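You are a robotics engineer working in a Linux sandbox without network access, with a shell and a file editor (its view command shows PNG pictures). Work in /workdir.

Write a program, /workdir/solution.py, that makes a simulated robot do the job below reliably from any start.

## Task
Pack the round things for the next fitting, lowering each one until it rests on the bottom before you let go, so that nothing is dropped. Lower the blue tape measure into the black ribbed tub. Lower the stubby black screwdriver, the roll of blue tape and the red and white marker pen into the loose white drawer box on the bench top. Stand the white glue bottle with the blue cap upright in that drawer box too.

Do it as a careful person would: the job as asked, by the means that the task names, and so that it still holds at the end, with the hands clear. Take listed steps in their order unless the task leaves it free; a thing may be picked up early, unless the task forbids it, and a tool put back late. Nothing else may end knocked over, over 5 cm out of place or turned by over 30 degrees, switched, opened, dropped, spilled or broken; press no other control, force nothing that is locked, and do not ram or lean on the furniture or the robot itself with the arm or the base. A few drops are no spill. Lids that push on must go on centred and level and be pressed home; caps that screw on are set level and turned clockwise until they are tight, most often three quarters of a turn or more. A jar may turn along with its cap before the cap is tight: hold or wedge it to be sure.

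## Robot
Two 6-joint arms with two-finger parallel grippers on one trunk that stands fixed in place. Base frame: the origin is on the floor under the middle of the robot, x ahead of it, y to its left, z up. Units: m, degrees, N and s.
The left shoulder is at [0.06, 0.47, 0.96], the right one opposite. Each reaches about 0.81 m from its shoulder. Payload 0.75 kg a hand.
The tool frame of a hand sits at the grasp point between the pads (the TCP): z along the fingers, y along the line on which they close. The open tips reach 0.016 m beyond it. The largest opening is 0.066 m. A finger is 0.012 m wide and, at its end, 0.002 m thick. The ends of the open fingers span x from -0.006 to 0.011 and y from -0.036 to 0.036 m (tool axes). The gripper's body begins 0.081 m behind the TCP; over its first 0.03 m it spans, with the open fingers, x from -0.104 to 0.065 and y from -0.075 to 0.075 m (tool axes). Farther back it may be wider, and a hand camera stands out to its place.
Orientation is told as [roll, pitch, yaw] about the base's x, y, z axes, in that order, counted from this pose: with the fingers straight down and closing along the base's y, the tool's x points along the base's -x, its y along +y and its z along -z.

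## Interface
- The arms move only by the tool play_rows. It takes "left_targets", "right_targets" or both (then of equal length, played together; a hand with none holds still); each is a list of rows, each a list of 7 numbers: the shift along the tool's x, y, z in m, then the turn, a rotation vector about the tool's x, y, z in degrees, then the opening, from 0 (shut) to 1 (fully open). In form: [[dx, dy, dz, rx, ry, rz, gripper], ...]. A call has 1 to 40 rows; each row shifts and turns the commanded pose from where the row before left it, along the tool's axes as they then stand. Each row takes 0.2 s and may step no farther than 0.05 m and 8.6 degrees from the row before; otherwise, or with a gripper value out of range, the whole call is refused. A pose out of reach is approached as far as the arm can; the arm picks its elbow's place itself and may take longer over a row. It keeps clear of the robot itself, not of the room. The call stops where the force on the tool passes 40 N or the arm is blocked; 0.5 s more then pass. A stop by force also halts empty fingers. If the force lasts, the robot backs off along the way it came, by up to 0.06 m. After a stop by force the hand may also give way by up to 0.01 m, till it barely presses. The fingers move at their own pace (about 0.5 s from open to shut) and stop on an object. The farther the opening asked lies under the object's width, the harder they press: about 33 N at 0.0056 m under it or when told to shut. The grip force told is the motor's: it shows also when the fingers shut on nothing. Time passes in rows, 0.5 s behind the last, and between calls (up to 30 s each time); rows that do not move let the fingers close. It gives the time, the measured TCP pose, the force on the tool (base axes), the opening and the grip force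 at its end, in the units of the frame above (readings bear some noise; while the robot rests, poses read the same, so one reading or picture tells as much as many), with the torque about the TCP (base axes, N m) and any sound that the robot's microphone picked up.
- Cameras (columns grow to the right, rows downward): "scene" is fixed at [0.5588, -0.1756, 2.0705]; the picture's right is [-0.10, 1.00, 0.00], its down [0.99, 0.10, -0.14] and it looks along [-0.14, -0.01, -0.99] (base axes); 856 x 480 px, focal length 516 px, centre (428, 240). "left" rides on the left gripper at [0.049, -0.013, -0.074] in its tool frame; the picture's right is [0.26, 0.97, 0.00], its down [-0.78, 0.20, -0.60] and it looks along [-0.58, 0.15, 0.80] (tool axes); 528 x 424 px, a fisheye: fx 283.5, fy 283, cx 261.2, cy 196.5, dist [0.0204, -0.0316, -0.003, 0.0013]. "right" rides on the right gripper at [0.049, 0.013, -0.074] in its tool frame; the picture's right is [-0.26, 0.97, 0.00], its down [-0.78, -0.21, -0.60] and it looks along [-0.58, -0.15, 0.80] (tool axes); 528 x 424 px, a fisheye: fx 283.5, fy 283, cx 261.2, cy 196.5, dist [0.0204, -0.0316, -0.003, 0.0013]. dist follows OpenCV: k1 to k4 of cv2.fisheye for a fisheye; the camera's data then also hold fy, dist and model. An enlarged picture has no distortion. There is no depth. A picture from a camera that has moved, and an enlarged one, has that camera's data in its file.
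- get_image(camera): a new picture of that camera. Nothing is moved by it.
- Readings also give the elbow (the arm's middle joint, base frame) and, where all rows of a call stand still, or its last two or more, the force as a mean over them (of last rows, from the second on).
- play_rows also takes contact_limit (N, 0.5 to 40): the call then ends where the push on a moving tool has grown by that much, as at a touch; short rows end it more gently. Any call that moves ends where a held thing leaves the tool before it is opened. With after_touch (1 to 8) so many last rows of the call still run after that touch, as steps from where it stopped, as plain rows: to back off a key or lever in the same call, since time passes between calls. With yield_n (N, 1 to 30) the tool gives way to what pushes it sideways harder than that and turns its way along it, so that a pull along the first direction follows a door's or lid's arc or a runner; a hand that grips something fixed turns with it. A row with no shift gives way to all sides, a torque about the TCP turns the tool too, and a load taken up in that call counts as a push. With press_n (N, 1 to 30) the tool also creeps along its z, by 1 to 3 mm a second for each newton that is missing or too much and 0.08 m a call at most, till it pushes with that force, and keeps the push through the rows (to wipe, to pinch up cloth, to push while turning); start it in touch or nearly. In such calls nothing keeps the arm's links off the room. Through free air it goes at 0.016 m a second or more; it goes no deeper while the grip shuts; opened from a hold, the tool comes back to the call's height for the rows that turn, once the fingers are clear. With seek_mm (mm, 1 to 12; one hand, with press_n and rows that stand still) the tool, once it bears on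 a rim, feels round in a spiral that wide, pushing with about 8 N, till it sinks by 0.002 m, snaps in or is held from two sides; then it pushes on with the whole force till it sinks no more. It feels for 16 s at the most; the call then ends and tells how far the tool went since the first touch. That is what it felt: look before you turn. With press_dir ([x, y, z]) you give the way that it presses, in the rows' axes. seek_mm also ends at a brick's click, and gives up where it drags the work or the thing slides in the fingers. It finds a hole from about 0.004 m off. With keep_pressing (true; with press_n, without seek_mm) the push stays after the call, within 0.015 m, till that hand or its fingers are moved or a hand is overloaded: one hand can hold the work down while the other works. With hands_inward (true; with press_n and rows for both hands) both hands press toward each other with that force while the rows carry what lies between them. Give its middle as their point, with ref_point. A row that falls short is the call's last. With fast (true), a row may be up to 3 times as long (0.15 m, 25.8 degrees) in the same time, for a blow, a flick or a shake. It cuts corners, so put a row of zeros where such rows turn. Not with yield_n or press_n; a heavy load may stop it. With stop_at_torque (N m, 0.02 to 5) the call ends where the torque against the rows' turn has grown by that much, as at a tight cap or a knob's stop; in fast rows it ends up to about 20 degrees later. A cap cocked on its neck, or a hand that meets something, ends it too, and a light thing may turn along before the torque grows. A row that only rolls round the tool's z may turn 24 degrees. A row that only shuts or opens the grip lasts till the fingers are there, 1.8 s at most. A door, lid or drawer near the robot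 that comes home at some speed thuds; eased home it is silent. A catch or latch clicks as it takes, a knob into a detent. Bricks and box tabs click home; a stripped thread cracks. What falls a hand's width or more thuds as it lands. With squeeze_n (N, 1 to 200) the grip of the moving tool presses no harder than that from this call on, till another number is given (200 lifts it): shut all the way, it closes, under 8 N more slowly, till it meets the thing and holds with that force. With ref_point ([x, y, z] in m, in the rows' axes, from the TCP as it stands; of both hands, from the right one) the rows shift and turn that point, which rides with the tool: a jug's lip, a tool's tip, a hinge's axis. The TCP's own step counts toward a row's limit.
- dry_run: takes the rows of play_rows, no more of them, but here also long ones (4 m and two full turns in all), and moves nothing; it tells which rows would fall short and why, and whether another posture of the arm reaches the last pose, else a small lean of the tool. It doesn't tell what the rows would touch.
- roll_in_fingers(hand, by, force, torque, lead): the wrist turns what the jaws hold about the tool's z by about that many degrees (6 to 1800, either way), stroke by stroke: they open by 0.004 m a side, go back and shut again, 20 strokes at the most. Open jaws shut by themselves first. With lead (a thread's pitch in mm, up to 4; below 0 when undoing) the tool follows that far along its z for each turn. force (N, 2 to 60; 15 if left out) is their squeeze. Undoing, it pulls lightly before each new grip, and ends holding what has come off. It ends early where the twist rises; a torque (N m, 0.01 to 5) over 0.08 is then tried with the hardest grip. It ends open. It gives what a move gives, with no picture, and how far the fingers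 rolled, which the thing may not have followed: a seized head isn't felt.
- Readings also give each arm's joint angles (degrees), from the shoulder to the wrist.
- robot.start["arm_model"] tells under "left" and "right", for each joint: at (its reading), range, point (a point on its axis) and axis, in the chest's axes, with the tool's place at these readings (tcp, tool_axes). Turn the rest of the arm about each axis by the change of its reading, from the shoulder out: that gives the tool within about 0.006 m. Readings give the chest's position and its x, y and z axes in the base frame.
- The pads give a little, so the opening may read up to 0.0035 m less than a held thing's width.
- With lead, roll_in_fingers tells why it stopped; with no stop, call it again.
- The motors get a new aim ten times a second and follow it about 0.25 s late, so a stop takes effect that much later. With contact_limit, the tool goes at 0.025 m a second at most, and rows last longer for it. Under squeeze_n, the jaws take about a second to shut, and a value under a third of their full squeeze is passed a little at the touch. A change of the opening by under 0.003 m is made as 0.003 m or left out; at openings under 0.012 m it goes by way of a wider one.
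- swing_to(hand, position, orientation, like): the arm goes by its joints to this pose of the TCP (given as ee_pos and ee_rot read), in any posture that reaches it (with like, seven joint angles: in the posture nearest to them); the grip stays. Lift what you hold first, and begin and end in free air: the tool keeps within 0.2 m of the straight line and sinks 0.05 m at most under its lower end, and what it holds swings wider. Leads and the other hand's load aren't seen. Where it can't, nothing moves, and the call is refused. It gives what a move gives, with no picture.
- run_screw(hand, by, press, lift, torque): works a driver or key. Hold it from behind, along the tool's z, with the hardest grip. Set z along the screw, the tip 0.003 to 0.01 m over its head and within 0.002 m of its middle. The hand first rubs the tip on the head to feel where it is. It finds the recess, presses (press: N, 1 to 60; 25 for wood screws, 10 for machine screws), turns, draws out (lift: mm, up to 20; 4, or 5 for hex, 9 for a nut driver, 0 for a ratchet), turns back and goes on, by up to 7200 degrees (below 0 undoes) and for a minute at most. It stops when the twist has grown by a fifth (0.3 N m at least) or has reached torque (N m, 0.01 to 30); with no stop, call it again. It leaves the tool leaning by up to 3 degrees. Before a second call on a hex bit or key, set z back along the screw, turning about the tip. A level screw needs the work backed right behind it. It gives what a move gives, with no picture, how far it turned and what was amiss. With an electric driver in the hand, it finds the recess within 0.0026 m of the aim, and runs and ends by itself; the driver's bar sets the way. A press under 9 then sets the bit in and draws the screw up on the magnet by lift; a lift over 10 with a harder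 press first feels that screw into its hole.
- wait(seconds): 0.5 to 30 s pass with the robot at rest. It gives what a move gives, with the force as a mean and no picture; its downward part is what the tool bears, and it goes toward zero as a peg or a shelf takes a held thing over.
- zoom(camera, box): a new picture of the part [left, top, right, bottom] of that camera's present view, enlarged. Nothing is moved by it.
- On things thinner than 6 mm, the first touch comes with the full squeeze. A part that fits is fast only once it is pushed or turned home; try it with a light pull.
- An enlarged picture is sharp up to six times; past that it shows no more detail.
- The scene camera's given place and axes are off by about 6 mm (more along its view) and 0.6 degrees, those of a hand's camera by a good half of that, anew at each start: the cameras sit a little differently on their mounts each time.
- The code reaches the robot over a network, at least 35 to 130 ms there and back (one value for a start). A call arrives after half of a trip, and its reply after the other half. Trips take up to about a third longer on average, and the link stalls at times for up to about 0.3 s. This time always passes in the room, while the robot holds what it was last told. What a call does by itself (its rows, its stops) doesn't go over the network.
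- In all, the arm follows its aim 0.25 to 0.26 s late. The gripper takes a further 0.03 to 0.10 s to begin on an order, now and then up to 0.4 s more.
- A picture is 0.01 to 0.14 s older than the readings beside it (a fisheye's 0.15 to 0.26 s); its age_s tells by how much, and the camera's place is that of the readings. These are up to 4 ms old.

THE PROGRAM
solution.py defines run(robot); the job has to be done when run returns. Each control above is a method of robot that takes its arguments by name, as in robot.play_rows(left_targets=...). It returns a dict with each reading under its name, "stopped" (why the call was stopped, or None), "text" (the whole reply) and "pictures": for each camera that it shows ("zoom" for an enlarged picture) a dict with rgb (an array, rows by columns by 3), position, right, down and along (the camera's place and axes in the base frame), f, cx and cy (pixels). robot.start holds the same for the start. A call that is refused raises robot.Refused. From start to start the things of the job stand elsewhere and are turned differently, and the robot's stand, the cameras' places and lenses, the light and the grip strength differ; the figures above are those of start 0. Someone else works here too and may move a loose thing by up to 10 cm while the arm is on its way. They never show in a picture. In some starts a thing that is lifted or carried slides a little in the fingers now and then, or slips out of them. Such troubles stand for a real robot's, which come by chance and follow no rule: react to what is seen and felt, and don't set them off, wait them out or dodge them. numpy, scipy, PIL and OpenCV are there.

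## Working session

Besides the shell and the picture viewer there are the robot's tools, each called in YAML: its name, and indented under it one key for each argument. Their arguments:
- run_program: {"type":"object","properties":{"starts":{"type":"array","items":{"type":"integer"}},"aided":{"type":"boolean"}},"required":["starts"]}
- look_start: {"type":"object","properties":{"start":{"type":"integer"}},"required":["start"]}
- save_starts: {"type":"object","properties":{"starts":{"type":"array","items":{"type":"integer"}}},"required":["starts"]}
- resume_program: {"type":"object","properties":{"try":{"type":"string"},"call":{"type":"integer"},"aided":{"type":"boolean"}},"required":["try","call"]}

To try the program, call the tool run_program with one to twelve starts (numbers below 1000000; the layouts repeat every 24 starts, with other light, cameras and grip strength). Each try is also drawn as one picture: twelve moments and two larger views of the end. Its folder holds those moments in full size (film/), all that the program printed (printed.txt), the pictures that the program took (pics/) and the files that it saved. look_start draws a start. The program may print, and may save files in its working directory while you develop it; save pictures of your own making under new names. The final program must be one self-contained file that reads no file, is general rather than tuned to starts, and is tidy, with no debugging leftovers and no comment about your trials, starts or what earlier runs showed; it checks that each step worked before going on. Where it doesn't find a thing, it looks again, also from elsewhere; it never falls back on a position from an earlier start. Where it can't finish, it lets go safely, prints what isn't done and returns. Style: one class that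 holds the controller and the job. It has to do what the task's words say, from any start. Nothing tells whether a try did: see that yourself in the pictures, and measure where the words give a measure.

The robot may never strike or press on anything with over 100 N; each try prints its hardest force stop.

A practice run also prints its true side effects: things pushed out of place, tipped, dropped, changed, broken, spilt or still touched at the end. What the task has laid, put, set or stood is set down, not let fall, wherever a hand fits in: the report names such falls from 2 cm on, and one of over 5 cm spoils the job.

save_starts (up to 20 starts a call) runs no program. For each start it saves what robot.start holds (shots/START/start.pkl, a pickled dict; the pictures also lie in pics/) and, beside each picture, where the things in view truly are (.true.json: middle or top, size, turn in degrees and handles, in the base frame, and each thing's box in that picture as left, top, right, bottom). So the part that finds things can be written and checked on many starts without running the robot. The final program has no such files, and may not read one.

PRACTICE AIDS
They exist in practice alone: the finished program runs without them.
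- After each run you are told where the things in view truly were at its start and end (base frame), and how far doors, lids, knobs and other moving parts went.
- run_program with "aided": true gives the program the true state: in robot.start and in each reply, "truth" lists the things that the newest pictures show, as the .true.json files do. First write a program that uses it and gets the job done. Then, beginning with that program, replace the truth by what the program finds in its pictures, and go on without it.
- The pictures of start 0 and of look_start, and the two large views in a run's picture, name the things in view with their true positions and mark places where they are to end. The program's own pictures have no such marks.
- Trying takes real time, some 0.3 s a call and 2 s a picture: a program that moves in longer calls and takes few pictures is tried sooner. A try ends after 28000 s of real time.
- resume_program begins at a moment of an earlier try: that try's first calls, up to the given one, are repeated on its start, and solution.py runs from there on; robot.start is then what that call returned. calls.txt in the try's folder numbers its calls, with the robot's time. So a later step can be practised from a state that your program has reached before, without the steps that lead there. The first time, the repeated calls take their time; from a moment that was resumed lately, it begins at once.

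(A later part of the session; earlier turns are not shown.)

```bash
cd /workdir/dev; sed -n 1,330p p3_rest.py
```

```text
    def look_at(self, name, view):
        """A close-up of the place where a known thing is believed to be."""
        outline = carry(self.things[name].pose, outline_points(name))
        middle = (outline.min(0) + outline.max(0)) / 2
        return self.close_up(view, middle, np.linalg.norm(outline - middle, axis=1).max() + 0.03, DARK in SHAPES[name].key[0])

    def has_moved(self, name, view):
        """Whether the view shows bare wood where the thing is believed to be."""
        return appraise(self.look_at(name, view), name, self.things[name].pose).bare > 0.3

    def check_scene(self, arm, name):
        """Makes sure that all is still where it was surveyed; the named thing or container is seen from close by."""
        overhead = view_of(self.robot.get_image(camera="scene")["pictures"]["scene"])
        overhead.gain = self.scene.gain
        moved = [other for other in self.things if other in SHAPES and self.has_moved(other, overhead)]
        box = self.things["box"]
        self.find_box(overhead)
        corners = lattice([-1, 1], [-1, 1], [0]) * [*BOX_HALF, 0]
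        before, now = carry(box.pose, corners), carry(self.things["box"].pose, corners)
        if np.linalg.norm(before[:, None] - now, axis=-1).min(1).max() > 0.008:
            moved.append("box")
        self.things["box"] = box
        view = self.photograph_from(arm)
        self.refine_calibration(arm, view)
        if name in SHAPES and self.has_moved(name, view):
            moved.append(name)
        if moved:
            raise RuntimeError(f"the {moved[0]} is no longer where it was")

    # ---- calibrating

    def calibrate(self, arm):
        """Learns where the hand truly is, from pictures of the bench top taken in different postures."""
        views = [self.look_from(arm, lookout) for lookout in LOOKOUTS]
        gain = np.median([view.gain for view in views], 0)
        for view in views:
            view.gain = gain
        arm.tip_pixels = self.find_tips(arm, views)
        for search in (55, 25, 6):
            for view in views:
                view.pose = self.camera_pose(arm, view.joints)
            arm.sightings = [sighting for view in views if (sighting := self.match_grain(view, search))]
            misfit = self.fit_arm(arm)
        if len(arm.sightings) < 3 or misfit > 0.0015:
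            raise RuntimeError(f"the {arm.hand} hand's pictures don't match the bench top")
        arm.gain = gain

    def refine_calibration(self, arm, view):
        sighting = self.match_grain(view, 6)
        if sighting:
            arm.sightings.append(sighting)
            self.fit_arm(arm)
            view.pose = self.camera_pose(arm, view.joints)

    @staticmethod
    def find_tips(arm, views):
        """Pixels of the two fingertips: the corners of what stays dark in all the views."""
        brightest = np.max([cv2.GaussianBlur(view.rgb, (0, 0), 0.8).max(2) for view in views], 0)
        camera, tips = Record(**{**vars(views[0]), "pose": arm.mount}), []
        for corner in TIP_CORNERS:
            expected, beyond = project(camera, np.array([corner, corner + [0.001, -0.03 * corner[1], 0.001]]))
            left, top = (expected - 40).astype(int)
            window = brightest[top:top + 100, left:left + 80]
            dark = (window < np.percentile(window, [5, 70]).mean()).astype(np.uint8)
            _, regions, sizes, _ = cv2.connectedComponentsWithStats(dark)
            finger = np.argwhere(regions == 1 + np.argmax(sizes[1:, cv2.CC_STAT_AREA]))[:, ::-1] + [left, top]
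            tips.append(finger[np.argsort(finger @ (beyond - expected))[-3:]].mean(0))
        return Record(camera=camera, pixels=np.array(tips))

    def match_grain(self, view, search):
        """Rays of a hand camera, and the points of the bench top at which their patches of wood grain are found."""
        eye, half = view.pose[:3, 3], 28 if search > 10 else 18
        reach = int(min(0.35, 1.6 * (eye[2] - BENCH)) * 1000)
        border = half + search
        middle = ((eye[:2] - MAP_CORNER) * 1000).astype(int)
        low, high = np.maximum(middle - reach, 0), np.minimum(middle + reach, self.bench_grain.shape)
        points = map_points(0.001)[low[0]:high[0], low[1]:high[1]]
        seen, wood = grain(sample(view, points))
        known = np.pad(self.bench_grain, border)[low[0]:, low[1]:]
        believed, found = [], []
        for i, j in itertools.product(*(range(half, size - half, half) for size in seen.shape)):
            patch = np.s_[i - half:i + half, j - half:j + half]
            if wood[patch].mean() > 0.6:
                scores = cv2.matchTemplate(known[i:i + 2 * border, j:j + 2 * border], seen[patch], cv2.TM_CCORR_NORMED)
                _, top, _, (column, row) = cv2.minMaxLoc(scores)
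                if top > 0.2 and 0 < min(row, column) and max(row, column) < 2 * search:
                    slopes = scores[row - 1:row + 2, column], scores[row, column - 1:column + 2]
                    fraction = [(a - c) / (2 * (a - 2 * b + c) - 1e-9) for a, b, c in slopes]
                    believed.append(points[i, j])
                    found.append(points[i, j, :2] + (np.array([row, column]) + fraction - search) / 1000)
        if len(found) < 20:
            return None
        believed, found = np.array(believed), np.array(found)
        agree = cv2.findHomography(believed[:, :2], found, cv2.RANSAC, 0.003 if search > 10 else 0.0012)[1].ravel() > 0
        if agree.sum() < max(20, 0.4 * len(agree)):
            return None
        return Record(joints=view.joints, rays=(believed[agree] - eye) @ view.pose[:3, :3], points=found[agree])

    def fit_arm(self, arm):
        """Fits the errors of joints, camera mount, shoulder and scale to all sightings; gives the typical misfit."""
        spread = np.array([0.02, 0.01, 0.01, 0.05, 0.05, 0.05] + [0.005] * 3 + [0.006] * 3 + [0.015, 0.015, 0.002, 0.007])

        def adopt(errors):
            arm.errors, e = errors, errors * spread
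            arm.offsets = e[:6]
            eye = arm.mount[:3, 3]
            arm.mount_error = pose_from(eye + e[6:9], Rotation.from_rotvec(e[9:12]).as_matrix()) @ shift(*-eye)
            arm.true = Record(shoulder=arm.read.shoulder + e[12:15], links=arm.read.links * (1 + e[15]))

        def misses():
            cameras = self.camera_pose(arm, np.reshape([sighting.joints for sighting in arm.sightings], (-1, 6)))
            for camera, sighting in zip(cameras, arm.sightings):
                rays = sighting.rays @ camera[:3, :3].T
                yield (camera[:2, 3] + rays[:, :2] * (BENCH - camera[2, 3]) / rays[:, 2:] - sighting.points).ravel()

        def residuals(errors):
            adopt(errors)
            arm.tip_pixels.camera.pose = arm.mount_error @ arm.mount
            tips = project(arm.tip_pixels.camera, TIP_CORNERS) - arm.tip_pixels.pixels
            bench = [2 * np.arcsinh(miss / 0.001) / np.sqrt(len(miss)) * 3 for miss in misses()]
            return np.concatenate([errors, np.arcsinh(tips.ravel() / 2) * 2, *bench])

        adopt(least_squares(residuals, arm.errors).x)
        return np.median([np.median(np.abs(miss)) for miss in misses()] or [np.inf])

    # ---- moving

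    def read_tool(self, hand):
        """The tool's pose as the motors read it."""
        rotation = Rotation.from_euler("xyz", self.reading[f"{hand}_ee_rot"], degrees=True).as_matrix()
        return pose_from(self.reading[f"{hand}_ee_pos"], rotation) @ pointing_down()

    def joints(self, arm):
        return inverse(arm.read, self.read_tool(arm.hand))

    def tool(self, arm):
        """The tool's true pose."""
        return forward(arm.true, self.joints(arm) + arm.offsets)

    def play(self, arm, commands, openings, **options):
        """Sends the hand through the commanded poses, one a row."""
        steps = np.linalg.inv(np.concatenate([[arm.command], commands[:-1]])) @ commands
        rows = np.column_stack([steps[:, :3, 3], Rotation.from_matrix(steps[:, :3, :3]).as_rotvec(degrees=True),
                                np.broadcast_to(openings, len(steps)) / FULL_OPENING])
        for first in range(0, len(rows), 40):
            self.reading = self.robot.play_rows(**{f"{arm.hand}_targets": rows[first:first + 40].tolist()}, **options)
            arm.command = commands[first:first + 40][-1]
            if stop := self.reading["stopped"]:
                arm.command, arm.adrift = self.read_tool(arm.hand), True
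                self.reading = self.robot.wait(seconds=1)
                self.check_hold(arm)
                raise RuntimeError(stop)
        self.check_hold(arm)

    def anchor(self, arm):
        """Rows count from the commanded pose, which is unknown at first and after a stop. This sets it, in free air."""
        hand, now = arm.hand, self.reading
        arm.command = self.read_tool(hand)
        self.reading = self.robot.swing_to(hand=hand, position=now[f"{hand}_ee_pos"], orientation=now[f"{hand}_ee_rot"],
                                           like=now[f"{hand}_joint angles"])
        arm.adrift = False

    def move(self, arm, goal, pace, extra_lead=0):
        """Goes the direct way to a true tool pose by at most pace a row, leading each joint by as much as it trails.

        Gives the angles by which the joints have missed.
        """
        path = inverse(arm.true, sweep(arm.true, self.tool(arm), goal)) - arm.offsets
        commands = [inverse(arm.read, arm.command)]
        lead = commands[0] - self.joints(arm)
        for joints, step in zip(path[1:], np.diff(path, axis=0)):
            lead = lead + np.clip(trailing(joints, step) + extra_lead - lead, -10 * np.abs(step), 10 * np.abs(step))
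            commands.append(joints + lead)
        poses = forward(arm.read, commands)
        turns = Rotation.from_matrix((np.linalg.inv(poses[:-1]) @ poses[1:])[:, :3, :3]).magnitude()
        rows = np.maximum(np.linalg.norm(np.diff(poses[:, :3, 3], axis=0), axis=1) / pace, turns / (7 * DEG))
        progress = np.concatenate([[0], np.cumsum(rows + 1e-6)])
        ticks = np.linspace(0, progress[-1], int(progress[-1]) + 2)[1:].tolist() + [progress[-1]]
        rows = np.stack([np.interp(ticks, progress, angles) for angles in np.transpose(commands)], 1)
        self.play(arm, forward(arm.read, rows), arm.opening)
        return path[-1] - self.joints(arm)

    def descend(self, arm, goal, heights):
        """Comes straight down to these heights over the goal, making up at each for the miss at the one before."""
        extra_lead = np.zeros(6)
        for height in heights:
            extra_lead += 0.7 * self.move(arm, shift(z=height) @ goal, SLOW if height > 0.02 else CREEP, extra_lead)
            miss = (self.tool(arm) - shift(z=height) @ goal)[:3, 3]
            if miss[2] > 0.009 or np.linalg.norm(miss[:2]) > 0.006 + 0.1 * height:
                raise RuntimeError(f"something is in the way of the {arm.hand} hand")

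    def travel(self, arm, goal, opening=None):
        """Goes up, across and down to a pose, at the lowest height that clears everything."""
        start, terrain, options = self.tool(arm), self.terrain(), []
        body = self.body_points(arm.held, max(opening or 0, self.reading[f"{arm.hand}_width"]))
        for height in np.arange(0.88, 1.19, 0.015):
            up, over = (shift(z=max(height - pose[2, 3], 0)) @ pose for pose in (start, goal))
            across = sweep(arm.true, up, over)
            joints = inverse(arm.true, across)
            overreach = np.maximum(JOINT_LOW - joints, joints - JOINT_HIGH).max()
            gap = clearance(terrain, self.swept_points(arm, across, body)).min()
            options.append((max(0.03 - gap, 0) + max(overreach - 4 * DEG, 0) * 0.1, gap, up, over))
            if options[-1][0] == 0:
                break
        _, gap, up, over = min(options, key=lambda option: option[0])
        if gap < 0.008:
            raise RuntimeError(f"there is no clear way for the {arm.hand} hand")
        if up[2, 3] > start[2, 3] + 0.003:
            self.move(arm, up, MODERATE)
        if arm.adrift:
            self.anchor(arm)
        arm.opening = opening or arm.opening
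        self.move(arm, over, FAST)
        if over[2, 3] > goal[2, 3] + 0.003:
            self.move(arm, goal, MODERATE)

    def park(self, arm):
        """Withdraws the hand from the bench, out of the overhead camera's way; a held thing stays upright."""
        azimuth = -SIDE[arm.hand] * 65 * DEG
        attitude = pointing_down()
        if arm.held:
            attitude = SHAPES[arm.held.name].rests[0] @ np.linalg.inv(arm.held.pose)
            attitude = turn(2, np.pi - heading(attitude)) @ pose_from([0, 0, 0], attitude[:3, :3])
        goal = shift(*arm.true.shoulder) @ turn(2, azimuth) @ shift(0.245, 0, 0.38) @ attitude @ shift(z=arm.true.links[2])
        if np.linalg.norm((goal - self.tool(arm))[:3, 3]) > 0.05:
            self.travel(arm, goal)

    def set_opening(self, arm, opening, rows=3, **options):
        openings = np.linspace(self.reading[f"{arm.hand}_width"], opening, rows + 1)[1:].clip(0, FULL_OPENING)
        arm.opening = opening
        self.play(arm, np.array([arm.command] * (rows + 2)), np.append(openings, [opening] * 2), **options)

    def holder_of(self, name):
        return next((arm for arm in self.arms.values() if arm.held and arm.held.name == name), None)

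    def check_hold(self, arm):
        if arm.held and self.reading[f"{arm.hand}_width"] < 0.5 * arm.held.width:
            name, arm.held = arm.held.name, None
            raise RuntimeError(f"the {name} has slipped out of the fingers")

    # ---- planning

    def terrain(self, without=None):
        """Map of the heights of all that stands in the way, and of how high a point must be to keep each of the GAPS."""
        points = map_points()
        x, y = points[..., 0], points[..., 1]
        layers = [(x < PLATFORM_FRONT) * PLATFORM_TOP, self.clutter * (BENCH + CLUTTER_HEIGHT),
                  (carry(np.linalg.inv(self.bench_corner), points)[..., 1] > WALL_GAP) * 3.0]
        layers += [(np.hypot(x - arm.true.shoulder[0], y - arm.true.shoulder[1]) < 0.085) * 1.0 for arm in self.arms.values()]
        for name, thing in self.things.items():
            local = carry(np.linalg.inv(thing.pose), points)[..., :2]
            if name == "box":
                outside = self.depth_in_box(points) < 0
                for half, height in ((BOX_HALF, BOX_HEIGHT), (BOX_HALF + [BOX_RUNNER, 0], BOX_HEIGHT / 2)):
                    layers.append((np.abs(local) < half).all(-1) * outside * (BENCH + height))
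            elif name == "tub":
                radius = np.linalg.norm(local, axis=-1)
                wall = BENCH + np.interp(radius, [TUB_INNER, TUB_RIM], [TUB_FLOOR, TUB_HEIGHT])
                layers.append((radius > TUB_INNER) * (radius < TUB_RADIUS) * wall)
            elif name != without:
                for *_, part in SHAPES[name].parts:
                    part = carry(thing.pose, part)
                    layers.append(np.zeros(x.shape))
                    fill(layers[-1], (part[:, 1::-1] - MAP_CORNER[::-1]) / CELL, part[:, 2].max())
        heights = np.max(layers, 0).astype(np.float32)
        return Record(heights=heights, ceilings=np.dstack([cv2.dilate(heights, disc(gap)) + gap for gap in GAPS]))

    @staticmethod
    def body_points(held, opening):
        """Points on the hand and on its load, in the tool frame."""
        load = [carry(held.pose, outline_points(held.name))] if held else []
        return np.vstack([HAND_POINTS, *finger_points(opening), *load])

    @staticmethod
    def swept_points(arm, tools, body):
        """For each tool pose, the points of the body and of the forearm."""
        joints = inverse(arm.true, tools)
        elbow = (shift(*arm.true.shoulder) @ turn(2, joints[..., 0]) @ turn(1, joints[..., 1])
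                 @ shift(z=arm.true.links[0]) @ turn(1, joints[..., 2]))
        forearm = lattice([-0.035, 0.035], [-0.035, 0.035], np.linspace(-0.03, 0.26, 8))
        return np.concatenate([carry(tools, body), carry(elbow, forearm)], -2)

    def reach_costs(self, arm, tools, body, hover, terrain):
        """What it costs to come straight down to each tool pose, in comfort of the joints and in room for the body."""
        joints = inverse(arm.true, tools)
        costs = crowding(np.minimum(joints - JOINT_LOW, JOINT_HIGH - joints), 0, JOINT_COMFORT).sum(1)
        gaps = np.full(len(tools), GAPS[-1])
        for height in (0, hover / 2, hover):
            alive = np.flatnonzero(np.isfinite(costs) & (gaps > GAPS[0]))
            for batch in np.array_split(alive, len(alive) // 500 + 1):
                poses = lean_into_reach(arm.true, shift(z=height) @ tools[batch])
                joints = inverse(arm.true, poses)
                possible = ((joints >= JOINT_LOW) & (joints <= JOINT_HIGH)).all(1)
                gaps[batch] = np.minimum(gaps[batch], possible * clearance(terrain, self.swept_points(arm, poses, body)))
        return costs + 2 * crowding(gaps, GAPS[1], 0.022)

    def best_pick(self, arm, grip, terrain):
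        """The best tool pose and opening for taking a thing with that grip, using the thing's symmetry."""
        if self.holder_of(grip.name):
            in_hand = arm.held and np.allclose(arm.held.pose, grip.pose)
            return Record(cost=0 if in_hand else np.inf, opening=self.let_go_opening(grip), grip=grip)
        thing, spins = self.things[grip.name], np.array([0] if grip.name == "tape measure" else [0, -10, 10, -20, 20])
        poses, costs = thing.pose @ turn(0, spins * DEG), (spins / 14) ** 2
        if SHAPES[grip.name].round:
            poses, costs = thing.pose @ turn(2, np.arange(36) * 10 * DEG), np.zeros(36)
        options = []
        for play, extra in ((0.022, 0), (0.014, 0.6)):
            opening = min(grip.width + play, FULL_OPENING)
            tools = poses @ np.linalg.inv(grip.pose)
            too_low = np.maximum(thing.support + 0.002 - carry(tools, np.vstack(finger_points(opening)))[..., 2].min(1), 0)
            tools = shift(z=too_low) @ tools
            total = costs + extra + self.reach_costs(arm, tools, self.body_points(None, opening), HOVER["pick"], terrain)
            total += crowding(carry(tools, HAND_POINTS)[..., 2].min(1) - thing.support, 0.008, 0.015) + too_low / 0.005
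            total[(too_low > 0.008) | (np.abs(tools[:, 2, 1]) > 0.4) | (thing.way > 0 and grip.width < 0.04)] = np.inf
            index = total.argmin()
            options.append(Record(cost=total[index], tool=tools[index], opening=opening, grip=grip))
        return min(options, key=lambda option: option.cost)

    def resting_places(self, name, destination, terrain):
        """Poses in which the thing could be left in the tub, in the box or on the bench, and their costs."""
        if destination == "tub":
            places = carry(self.things["tub"].pose, lattice([-0.005, 0, 0.005], [-0.005, 0, 0.005], [TUB_FLOOR]))
        elif destination == "box":
            places = carry(self.things["box"].pose, lattice(np.arange(-18, 19) * 0.012, np.arange(-11, 12) * 0.012, [BOX_FLOOR]))
        else:
            places = lattice(np.arange(0.24, 0.56, 0.015), np.arange(-0.45, 0.5, 0.015), [BENCH])
            places = places[(self.bench_margin(places) > 0.04) & (self.depth_in_box(places) < 0)]
            if "tub" in self.things:
                places = places[np.linalg.norm((places - self.things["tub"].pose[:3, 3])[:, :2], axis=1) > TUB_RADIUS]
```

```bash
cd /workdir/dev; sed -n '331,$p' p3_rest.py; cat tail_dev.py; cat build.sh; cat sm.sh
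```

```text
        poses = (shift(*places.T)[:, None] @ turn(2, np.arange(24) * 15 * DEG) @ SHAPES[name].rests[0]).reshape(-1, 4, 4)
        room = cv2.distanceTransform((terrain.heights == 0).astype(np.uint8), cv2.DIST_L2, 5) * CELL
        gaps = room[cells_of(carry(poses, outline_points(name)))].min(1)
        least, ample = {"tub": (0.002, 0.012), "box": (0.01, 0.03), "bench": (0.015, 0.05)}[destination]
        costs = 2 * crowding(gaps, least, ample)
        return poses[np.isfinite(costs)], costs[np.isfinite(costs)]

    def place_costs(self, arm, grip, poses, destination, terrain):
        """What it costs to set a thing that is held with that grip down at each of the poses."""
        body = self.body_points(grip, self.let_go_opening(grip))
        return self.reach_costs(arm, poses @ np.linalg.inv(grip.pose), body, HOVER[destination], terrain)

    @staticmethod
    def let_go_opening(grip):
        return min(grip.width + 0.014, FULL_OPENING)

    def ways_to_pack(self, name):
        """The thing's resting poses in its container, and for each arm and grip the pick and the cost of each pose."""
        terrain = self.terrain(without=name)
        poses, room = self.resting_places(name, JOB[name], terrain)
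        ways = []
        for arm in self.arms.values():
            for grip in grips_on(name):
                pick = self.best_pick(arm, grip, terrain)
                costs = grip.cost + room + self.place_costs(arm, grip, poses, JOB[name], terrain)
                ways.append(Record(arm=arm, grip=grip, pick=pick, costs=costs))
        return poses, ways

    def spread_of_ways(self, name):
        """The cheapest ways to pack a thing, well spread over its container: costs, poses and lowest points of each."""
        poses, ways = self.ways_to_pack(name)
        costs = np.array([way.costs + min(way.pick.cost, 2 * RELAY_COST) for way in ways])
        order = np.argsort(costs.min(0))[:np.isfinite(costs.min(0)).sum()]
        bins = np.column_stack([poses[order, :2, 3] // 0.024, heading(poses[order]) // (60 * DEG)])
        chosen = order[np.sort(np.unique(bins, axis=0, return_index=True)[1])][:120]
        points = np.zeros((len(chosen), 90, 3))
        for row, index in enumerate(chosen):
            grip = ways[costs[:, index].argmin()].grip
            body = carry(poses[index] @ np.linalg.inv(grip.pose), self.body_points(grip, self.let_go_opening(grip)))
            points[row] = body[np.argsort(body[:, 2])[:180:2]]
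        return Record(name=name, costs=costs.min(0)[chosen], poses=poses[chosen], points=points)

    def hindrance(self, name, poses):
        """For each resting pose of a thing, the least that the next two things for the same container will cost."""
        names = list(JOB)
        later = [other for other in names[names.index(name) + 1:]
                 if JOB[other] == JOB[name] and other in self.things and not self.is_packed(other)]
        later = [spread for spread in map(self.spread_of_ways, later[:2]) if len(spread.costs)]
        if not later or not len(poses):
            return np.zeros(len(poses))
        costs = [spread.costs + 2 * crowding(gaps_to(name, poses, spread.points), 0.012, 0.028) for spread in later]
        if len(later) == 2:
            clashes = 2 * crowding(gaps_to(later[0].name, later[0].poses, later[1].points), 0.012, 0.028)
            costs[0] += np.transpose([np.minimum((costs[1] + clash).min(1), 15) for clash in clashes])
        return np.minimum(costs[0].min(1), 30)

    def plan(self, name):
        """A move that packs the thing, or else one that lays it where it can be taken anew and packed."""
        poses, ways = self.ways_to_pack(name)
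        useful = np.isfinite([way.costs for way in ways]).any(0)
        if not useful.any():
            raise RuntimeError(f"there is no room within reach for the {name}")
        hindrance = np.zeros(len(poses))
        hindrance[useful] = self.hindrance(name, poses[useful])
        for way in ways:
            index = np.argmin(way.costs + hindrance)
            way.pose, way.destination, way.onward = poses[index], JOB[name], way.costs[index] + hindrance[index]
            way.cost = way.pick.cost + way.onward
        best = min(ways, key=lambda way: way.cost)
        penalty = RELAY_COST * (1 + self.relays[name])
        promising = [way for way in ways if way.onward + penalty < best.cost]
        if promising:
            relay = self.plan_relay(name, [way for way in ways if np.isfinite(way.pick.cost)], promising)
            best = relay if relay and relay.cost + penalty < best.cost else best
        if np.isinf(best.cost):
            raise RuntimeError(f"the {name} can't be reached")
        return best

    def plan_relay(self, name, first_ways, second_ways):
        """The best move, by one of the first ways, to a spot on the bench from which one of the second ways goes on."""
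        terrain = self.terrain(without=name)
        poses, room = self.resting_places(name, "bench", terrain)
        onward = room + np.min([way.onward + self.reach_costs(
            way.arm, poses @ np.linalg.inv(way.grip.pose), self.body_points(None, way.pick.opening), HOVER["pick"], terrain)
            for way in sorted(second_ways, key=lambda way: way.onward)[:8]], 0)
        order = np.argsort(onward)[:min(np.isfinite(onward).sum(), 3000)]
        moves = []
        for way in first_ways if len(order) else []:
            costs = way.pick.cost + way.grip.cost + onward[order] + self.place_costs(way.arm, way.grip, poses[order], "bench", terrain)
            moves.append(Record(arm=way.arm, pick=way.pick, pose=poses[order[costs.argmin()]], destination="bench", cost=costs.min()))
        return min(moves, key=lambda move: move.cost, default=None)

    def plan_retreat(self, arm):
        """A move that leaves the held thing on a free spot of the bench."""
        terrain = self.terrain()
        poses, costs = self.resting_places(arm.held.name, "bench", terrain)
        costs += self.place_costs(arm, arm.held, poses, "bench", terrain)
        pose = poses[costs.argmin()] if np.isfinite(costs).any() else arm.held.origin
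        return Record(arm=arm, pose=pose, destination="bench")

    # ---- handling

    def pick_up(self, arm, pick):
        """Comes down over a thing, makes sure that it is between the fingers, grips it and lifts it."""
        name = pick.grip.name
        self.travel(arm, shift(z=HOVER["pick"]) @ pick.tool, pick.opening)
        self.check_scene(arm, name)
        self.descend(arm, pick.tool, (0.048, 0.025, 0.01, 0))
        if self.has_moved(name, self.photograph_from(arm)):
            raise RuntimeError(f"the {name} is no longer where it was")
        self.set_opening(arm, 0, rows=5, squeeze_n=SHAPES[name].squeeze)
        if abs(self.reading[f"{arm.hand}_width"] - pick.grip.width) > 0.007:
            self.set_opening(arm, pick.opening)
            raise RuntimeError(f"the fingers haven't closed on the {name} as they should")
        arm.held = Record(**vars(pick.grip), origin=self.things.pop(name).pose)
        self.lowered.discard(name)
        self.move(arm, shift(z=0.03) @ pick.tool, SLOW)

    def put_down(self, arm, pose, destination):
        """Takes the held thing over its resting place, lowers it until it rests, lets go and draws back."""
        held, above = arm.held, HOVER[destination]
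        goal = pose @ np.linalg.inv(held.pose)
        self.travel(arm, shift(z=above) @ goal)
        self.check_scene(arm, destination)
        self.descend(arm, goal, np.linspace(above, 0.03, 4)[1:])
        self.lower_until_resting(arm, goal)
        arm.held = None
        self.set_opening(arm, self.let_go_opening(held), rows=4)
        self.things[held.name] = Record(name=held.name, pose=pose, way=0, support=self.support_at(pose[:3, 3]))
        if destination == "bench":
            self.relays[held.name] += 1
        else:
            self.lowered.add(held.name)
        self.move(arm, shift(z=0.04) @ goal, CREEP)
        self.move(arm, shift(z=above) @ goal, MODERATE)

    def lower_until_resting(self, arm, goal):
        """Steps down until the hand no longer follows, then takes the pressure off."""
        heights = [self.tool(arm)[2, 3] - goal[2, 3]] * 2
        aim = heights[-1]
        while True:
            aim -= 0.005 if aim > 0.01 else 0.003
            self.move(arm, shift(z=aim) @ goal, CREEP)
            heights.append(self.tool(arm)[2, 3] - goal[2, 3])
            if heights[-3] - heights[-1] < 0.002 and heights[-1] - aim > (0.008 if heights[-1] > 0.004 else 0.003):
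                break
            if heights[-1] < -0.012:
                raise RuntimeError(f"the {arm.held.name} doesn't come to rest")
        joints = self.joints(arm)
        slack = forward(arm.read, joints + (trailing(joints, 1) + trailing(joints, -1)) / 2)
        self.play(arm, np.array([slack] * 2), arm.opening)

    # ---- the job

    def is_packed(self, name):
        """Whether the thing has been set down in its container and is seen there, the bottle upright."""
        thing = self.things.get(name)
        floor = BENCH + (TUB_FLOOR if JOB[name] == "tub" else BOX_FLOOR)
        return name in self.lowered and thing is not None and thing.support == floor and thing.way == 0

    def take_stock(self):
        """Withdraws the hands and surveys the bench. The first time, the arms are then calibrated."""
        for arm in self.arms.values():
            self.park(arm)
        self.survey()
        for arm in self.arms.values():
            if arm.gain is None:
                self.calibrate(arm)
                self.park(arm)

    def advance(self, name):
        """Makes the next move for one thing: into its container, or to a spot from which it can get there."""
        self.tries[name] += 1
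        holder = self.holder_of(name)
        if self.tries[name] > MOST_TRIES:
            move = self.plan_retreat(holder)
        else:
            for needed in ("box", JOB[name]) + (() if holder else (name,)):
                if needed not in self.things:
                    self.search(needed)
            if self.is_packed(name):
                return
            move = self.plan(name)
        if not holder:
            self.pick_up(move.arm, move.pick)
        self.put_down(move.arm, move.pose, move.destination)

    def run(self):
        """Packs the things in their order; after every move, and after every trouble, all is surveyed anew."""
        for _ in range(len(JOB) * (MOST_TRIES + 3)):
            try:
                self.take_stock()
                waiting = [name for name in JOB if self.holder_of(name)]
                waiting += [name for name in JOB if not self.is_packed(name) and self.tries[name] < MOST_TRIES]
                if not waiting:
                    break
                self.advance(waiting[0])
            except (RuntimeError, self.robot.Refused) as trouble:
                print(f"Trouble: {trouble}")
        for name, container in JOB.items():
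            if not self.is_packed(name):
                print(f"Not done: the {name} has not been set down in the {container}.")


def run(robot):
    Packer(robot).run()


def run(robot):
    import sys, traceback, time, copy, pickle
    sys.path.insert(0,'/workdir/dev')
    from rec import Rec
    R=Rec(robot); P=Packer(R); marks=[]; lines=[]
    def note(*a): lines.append(f"[{len(R.log)} {P.reading.get('clock',0):.0f}s] "+' '.join(map(str,a)))
    def mark(kind,*extra):
        marks.append((len(R.log),kind,copy.deepcopy((P.arms,P.things)),np.packbits(P.clutter),P.bench_corner,dict((k,v) for k,v in P.reading.items() if k!='pictures'),extra))
    def wrap_(name,before=None,after=None):
        f=getattr(P,name)
        def g(*a,**k):
            if before: before(*a,**k)
            try: r=f(*a,**k)
            except RuntimeError as e:
                note('!!',name,e); raise
            if after: after(r,*a,**k)
            return r
        setattr(P,name,g)
    wrap_('survey',lambda *a:mark('survey'),lambda r,*a:note('survey',{n[:6]:round(float(getattr(t,'quality',0)),2) for n,t in P.things.items()}))
    wrap_('check_scene',lambda arm,name:mark('check',arm.hand,name))
    wrap_('plan',None,lambda r,name:note('plan',name,r.arm.hand,r.destination,'cost %.1f'%r.cost,'lean %.0f'%(np.arccos(-r.pick.tool[2,2])/DEG),np.round(r.pick.tool[:3,3],3),np.round(r.pose[:3,3],3)) if hasattr(r.pick,'tool') else note('plan held',name,r.destination))
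    wrap_('pick_up',None,lambda r,arm,*a:note('picked',P.reading[arm.hand+'_width'],P.reading[arm.hand+'_grip_force']))
    wrap_('put_down'); wrap_('search',lambda n:note('!! search',n)); wrap_('park'); wrap_('calibrate')
    wrap_('descend',None,lambda r,arm,goal,hs:note('descended',np.round((P.tool(arm)-shift(z=hs[-1])@goal)[:3,3]*1e3,1),P.reading[arm.hand+'_wrist_force']))
    wrap_('set_opening',lambda arm,*a,**k:mark('grip',arm.hand,a))
    wrap_('lower_until_resting',None,lambda r,arm,goal:note('rests',np.round((P.tool(arm)-goal)[:3,3]*1e3,1),P.reading[arm.hand+'_wrist_force']))
    try: P.run()
    except Exception: traceback.print_exc(file=sys.stdout)
    for i,(n,k,r) in enumerate(R.log):
        if r.get('stopped'): lines.append(f'[{i}] !! STOP '+r['stopped'][:200])
    R.save(); pickle.dump(marks,open('marks.pkl','wb')); open('notes.txt','w').write('\n'.join(lines)+'\n')
#!/bin/bash
cd /workdir/dev; cat p1_head.py p2_vision.py p3_rest.py $1 > ../solution.py; python -m py_compile ../solution.py
#!/bin/bash
# summary of a batch: troubles, widths, touch-down heights
for d in $(ls -d /workdir/runs/$1_start* | sort -t t -k3 -V); do
python - $d <<'P'
import sys,re
d=sys.argv[1]; o=d.split('start')[-1]+':'
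for l in open(d+'/notes.txt'):
    if ' plan ' in l and 'held' not in l: o+=' |'+re.search(r'plan (.*?) (left|right)',l)[1][:6:5]+('>b' if ' bench ' in l else '')
    elif 'picked' in l: o+=' w%.1f'%(float(l.split()[3])*1e3)
    elif 'rests' in l: o+=' z'+re.search(r'rests \[(.*?)\]',l)[1].split()[2]
    elif '!!' in l and not re.search('!! (descend|check_scene|lower_until)',l): o+=' '+l.strip().replace(' !!','')[:130]
print(o)
P
done
```

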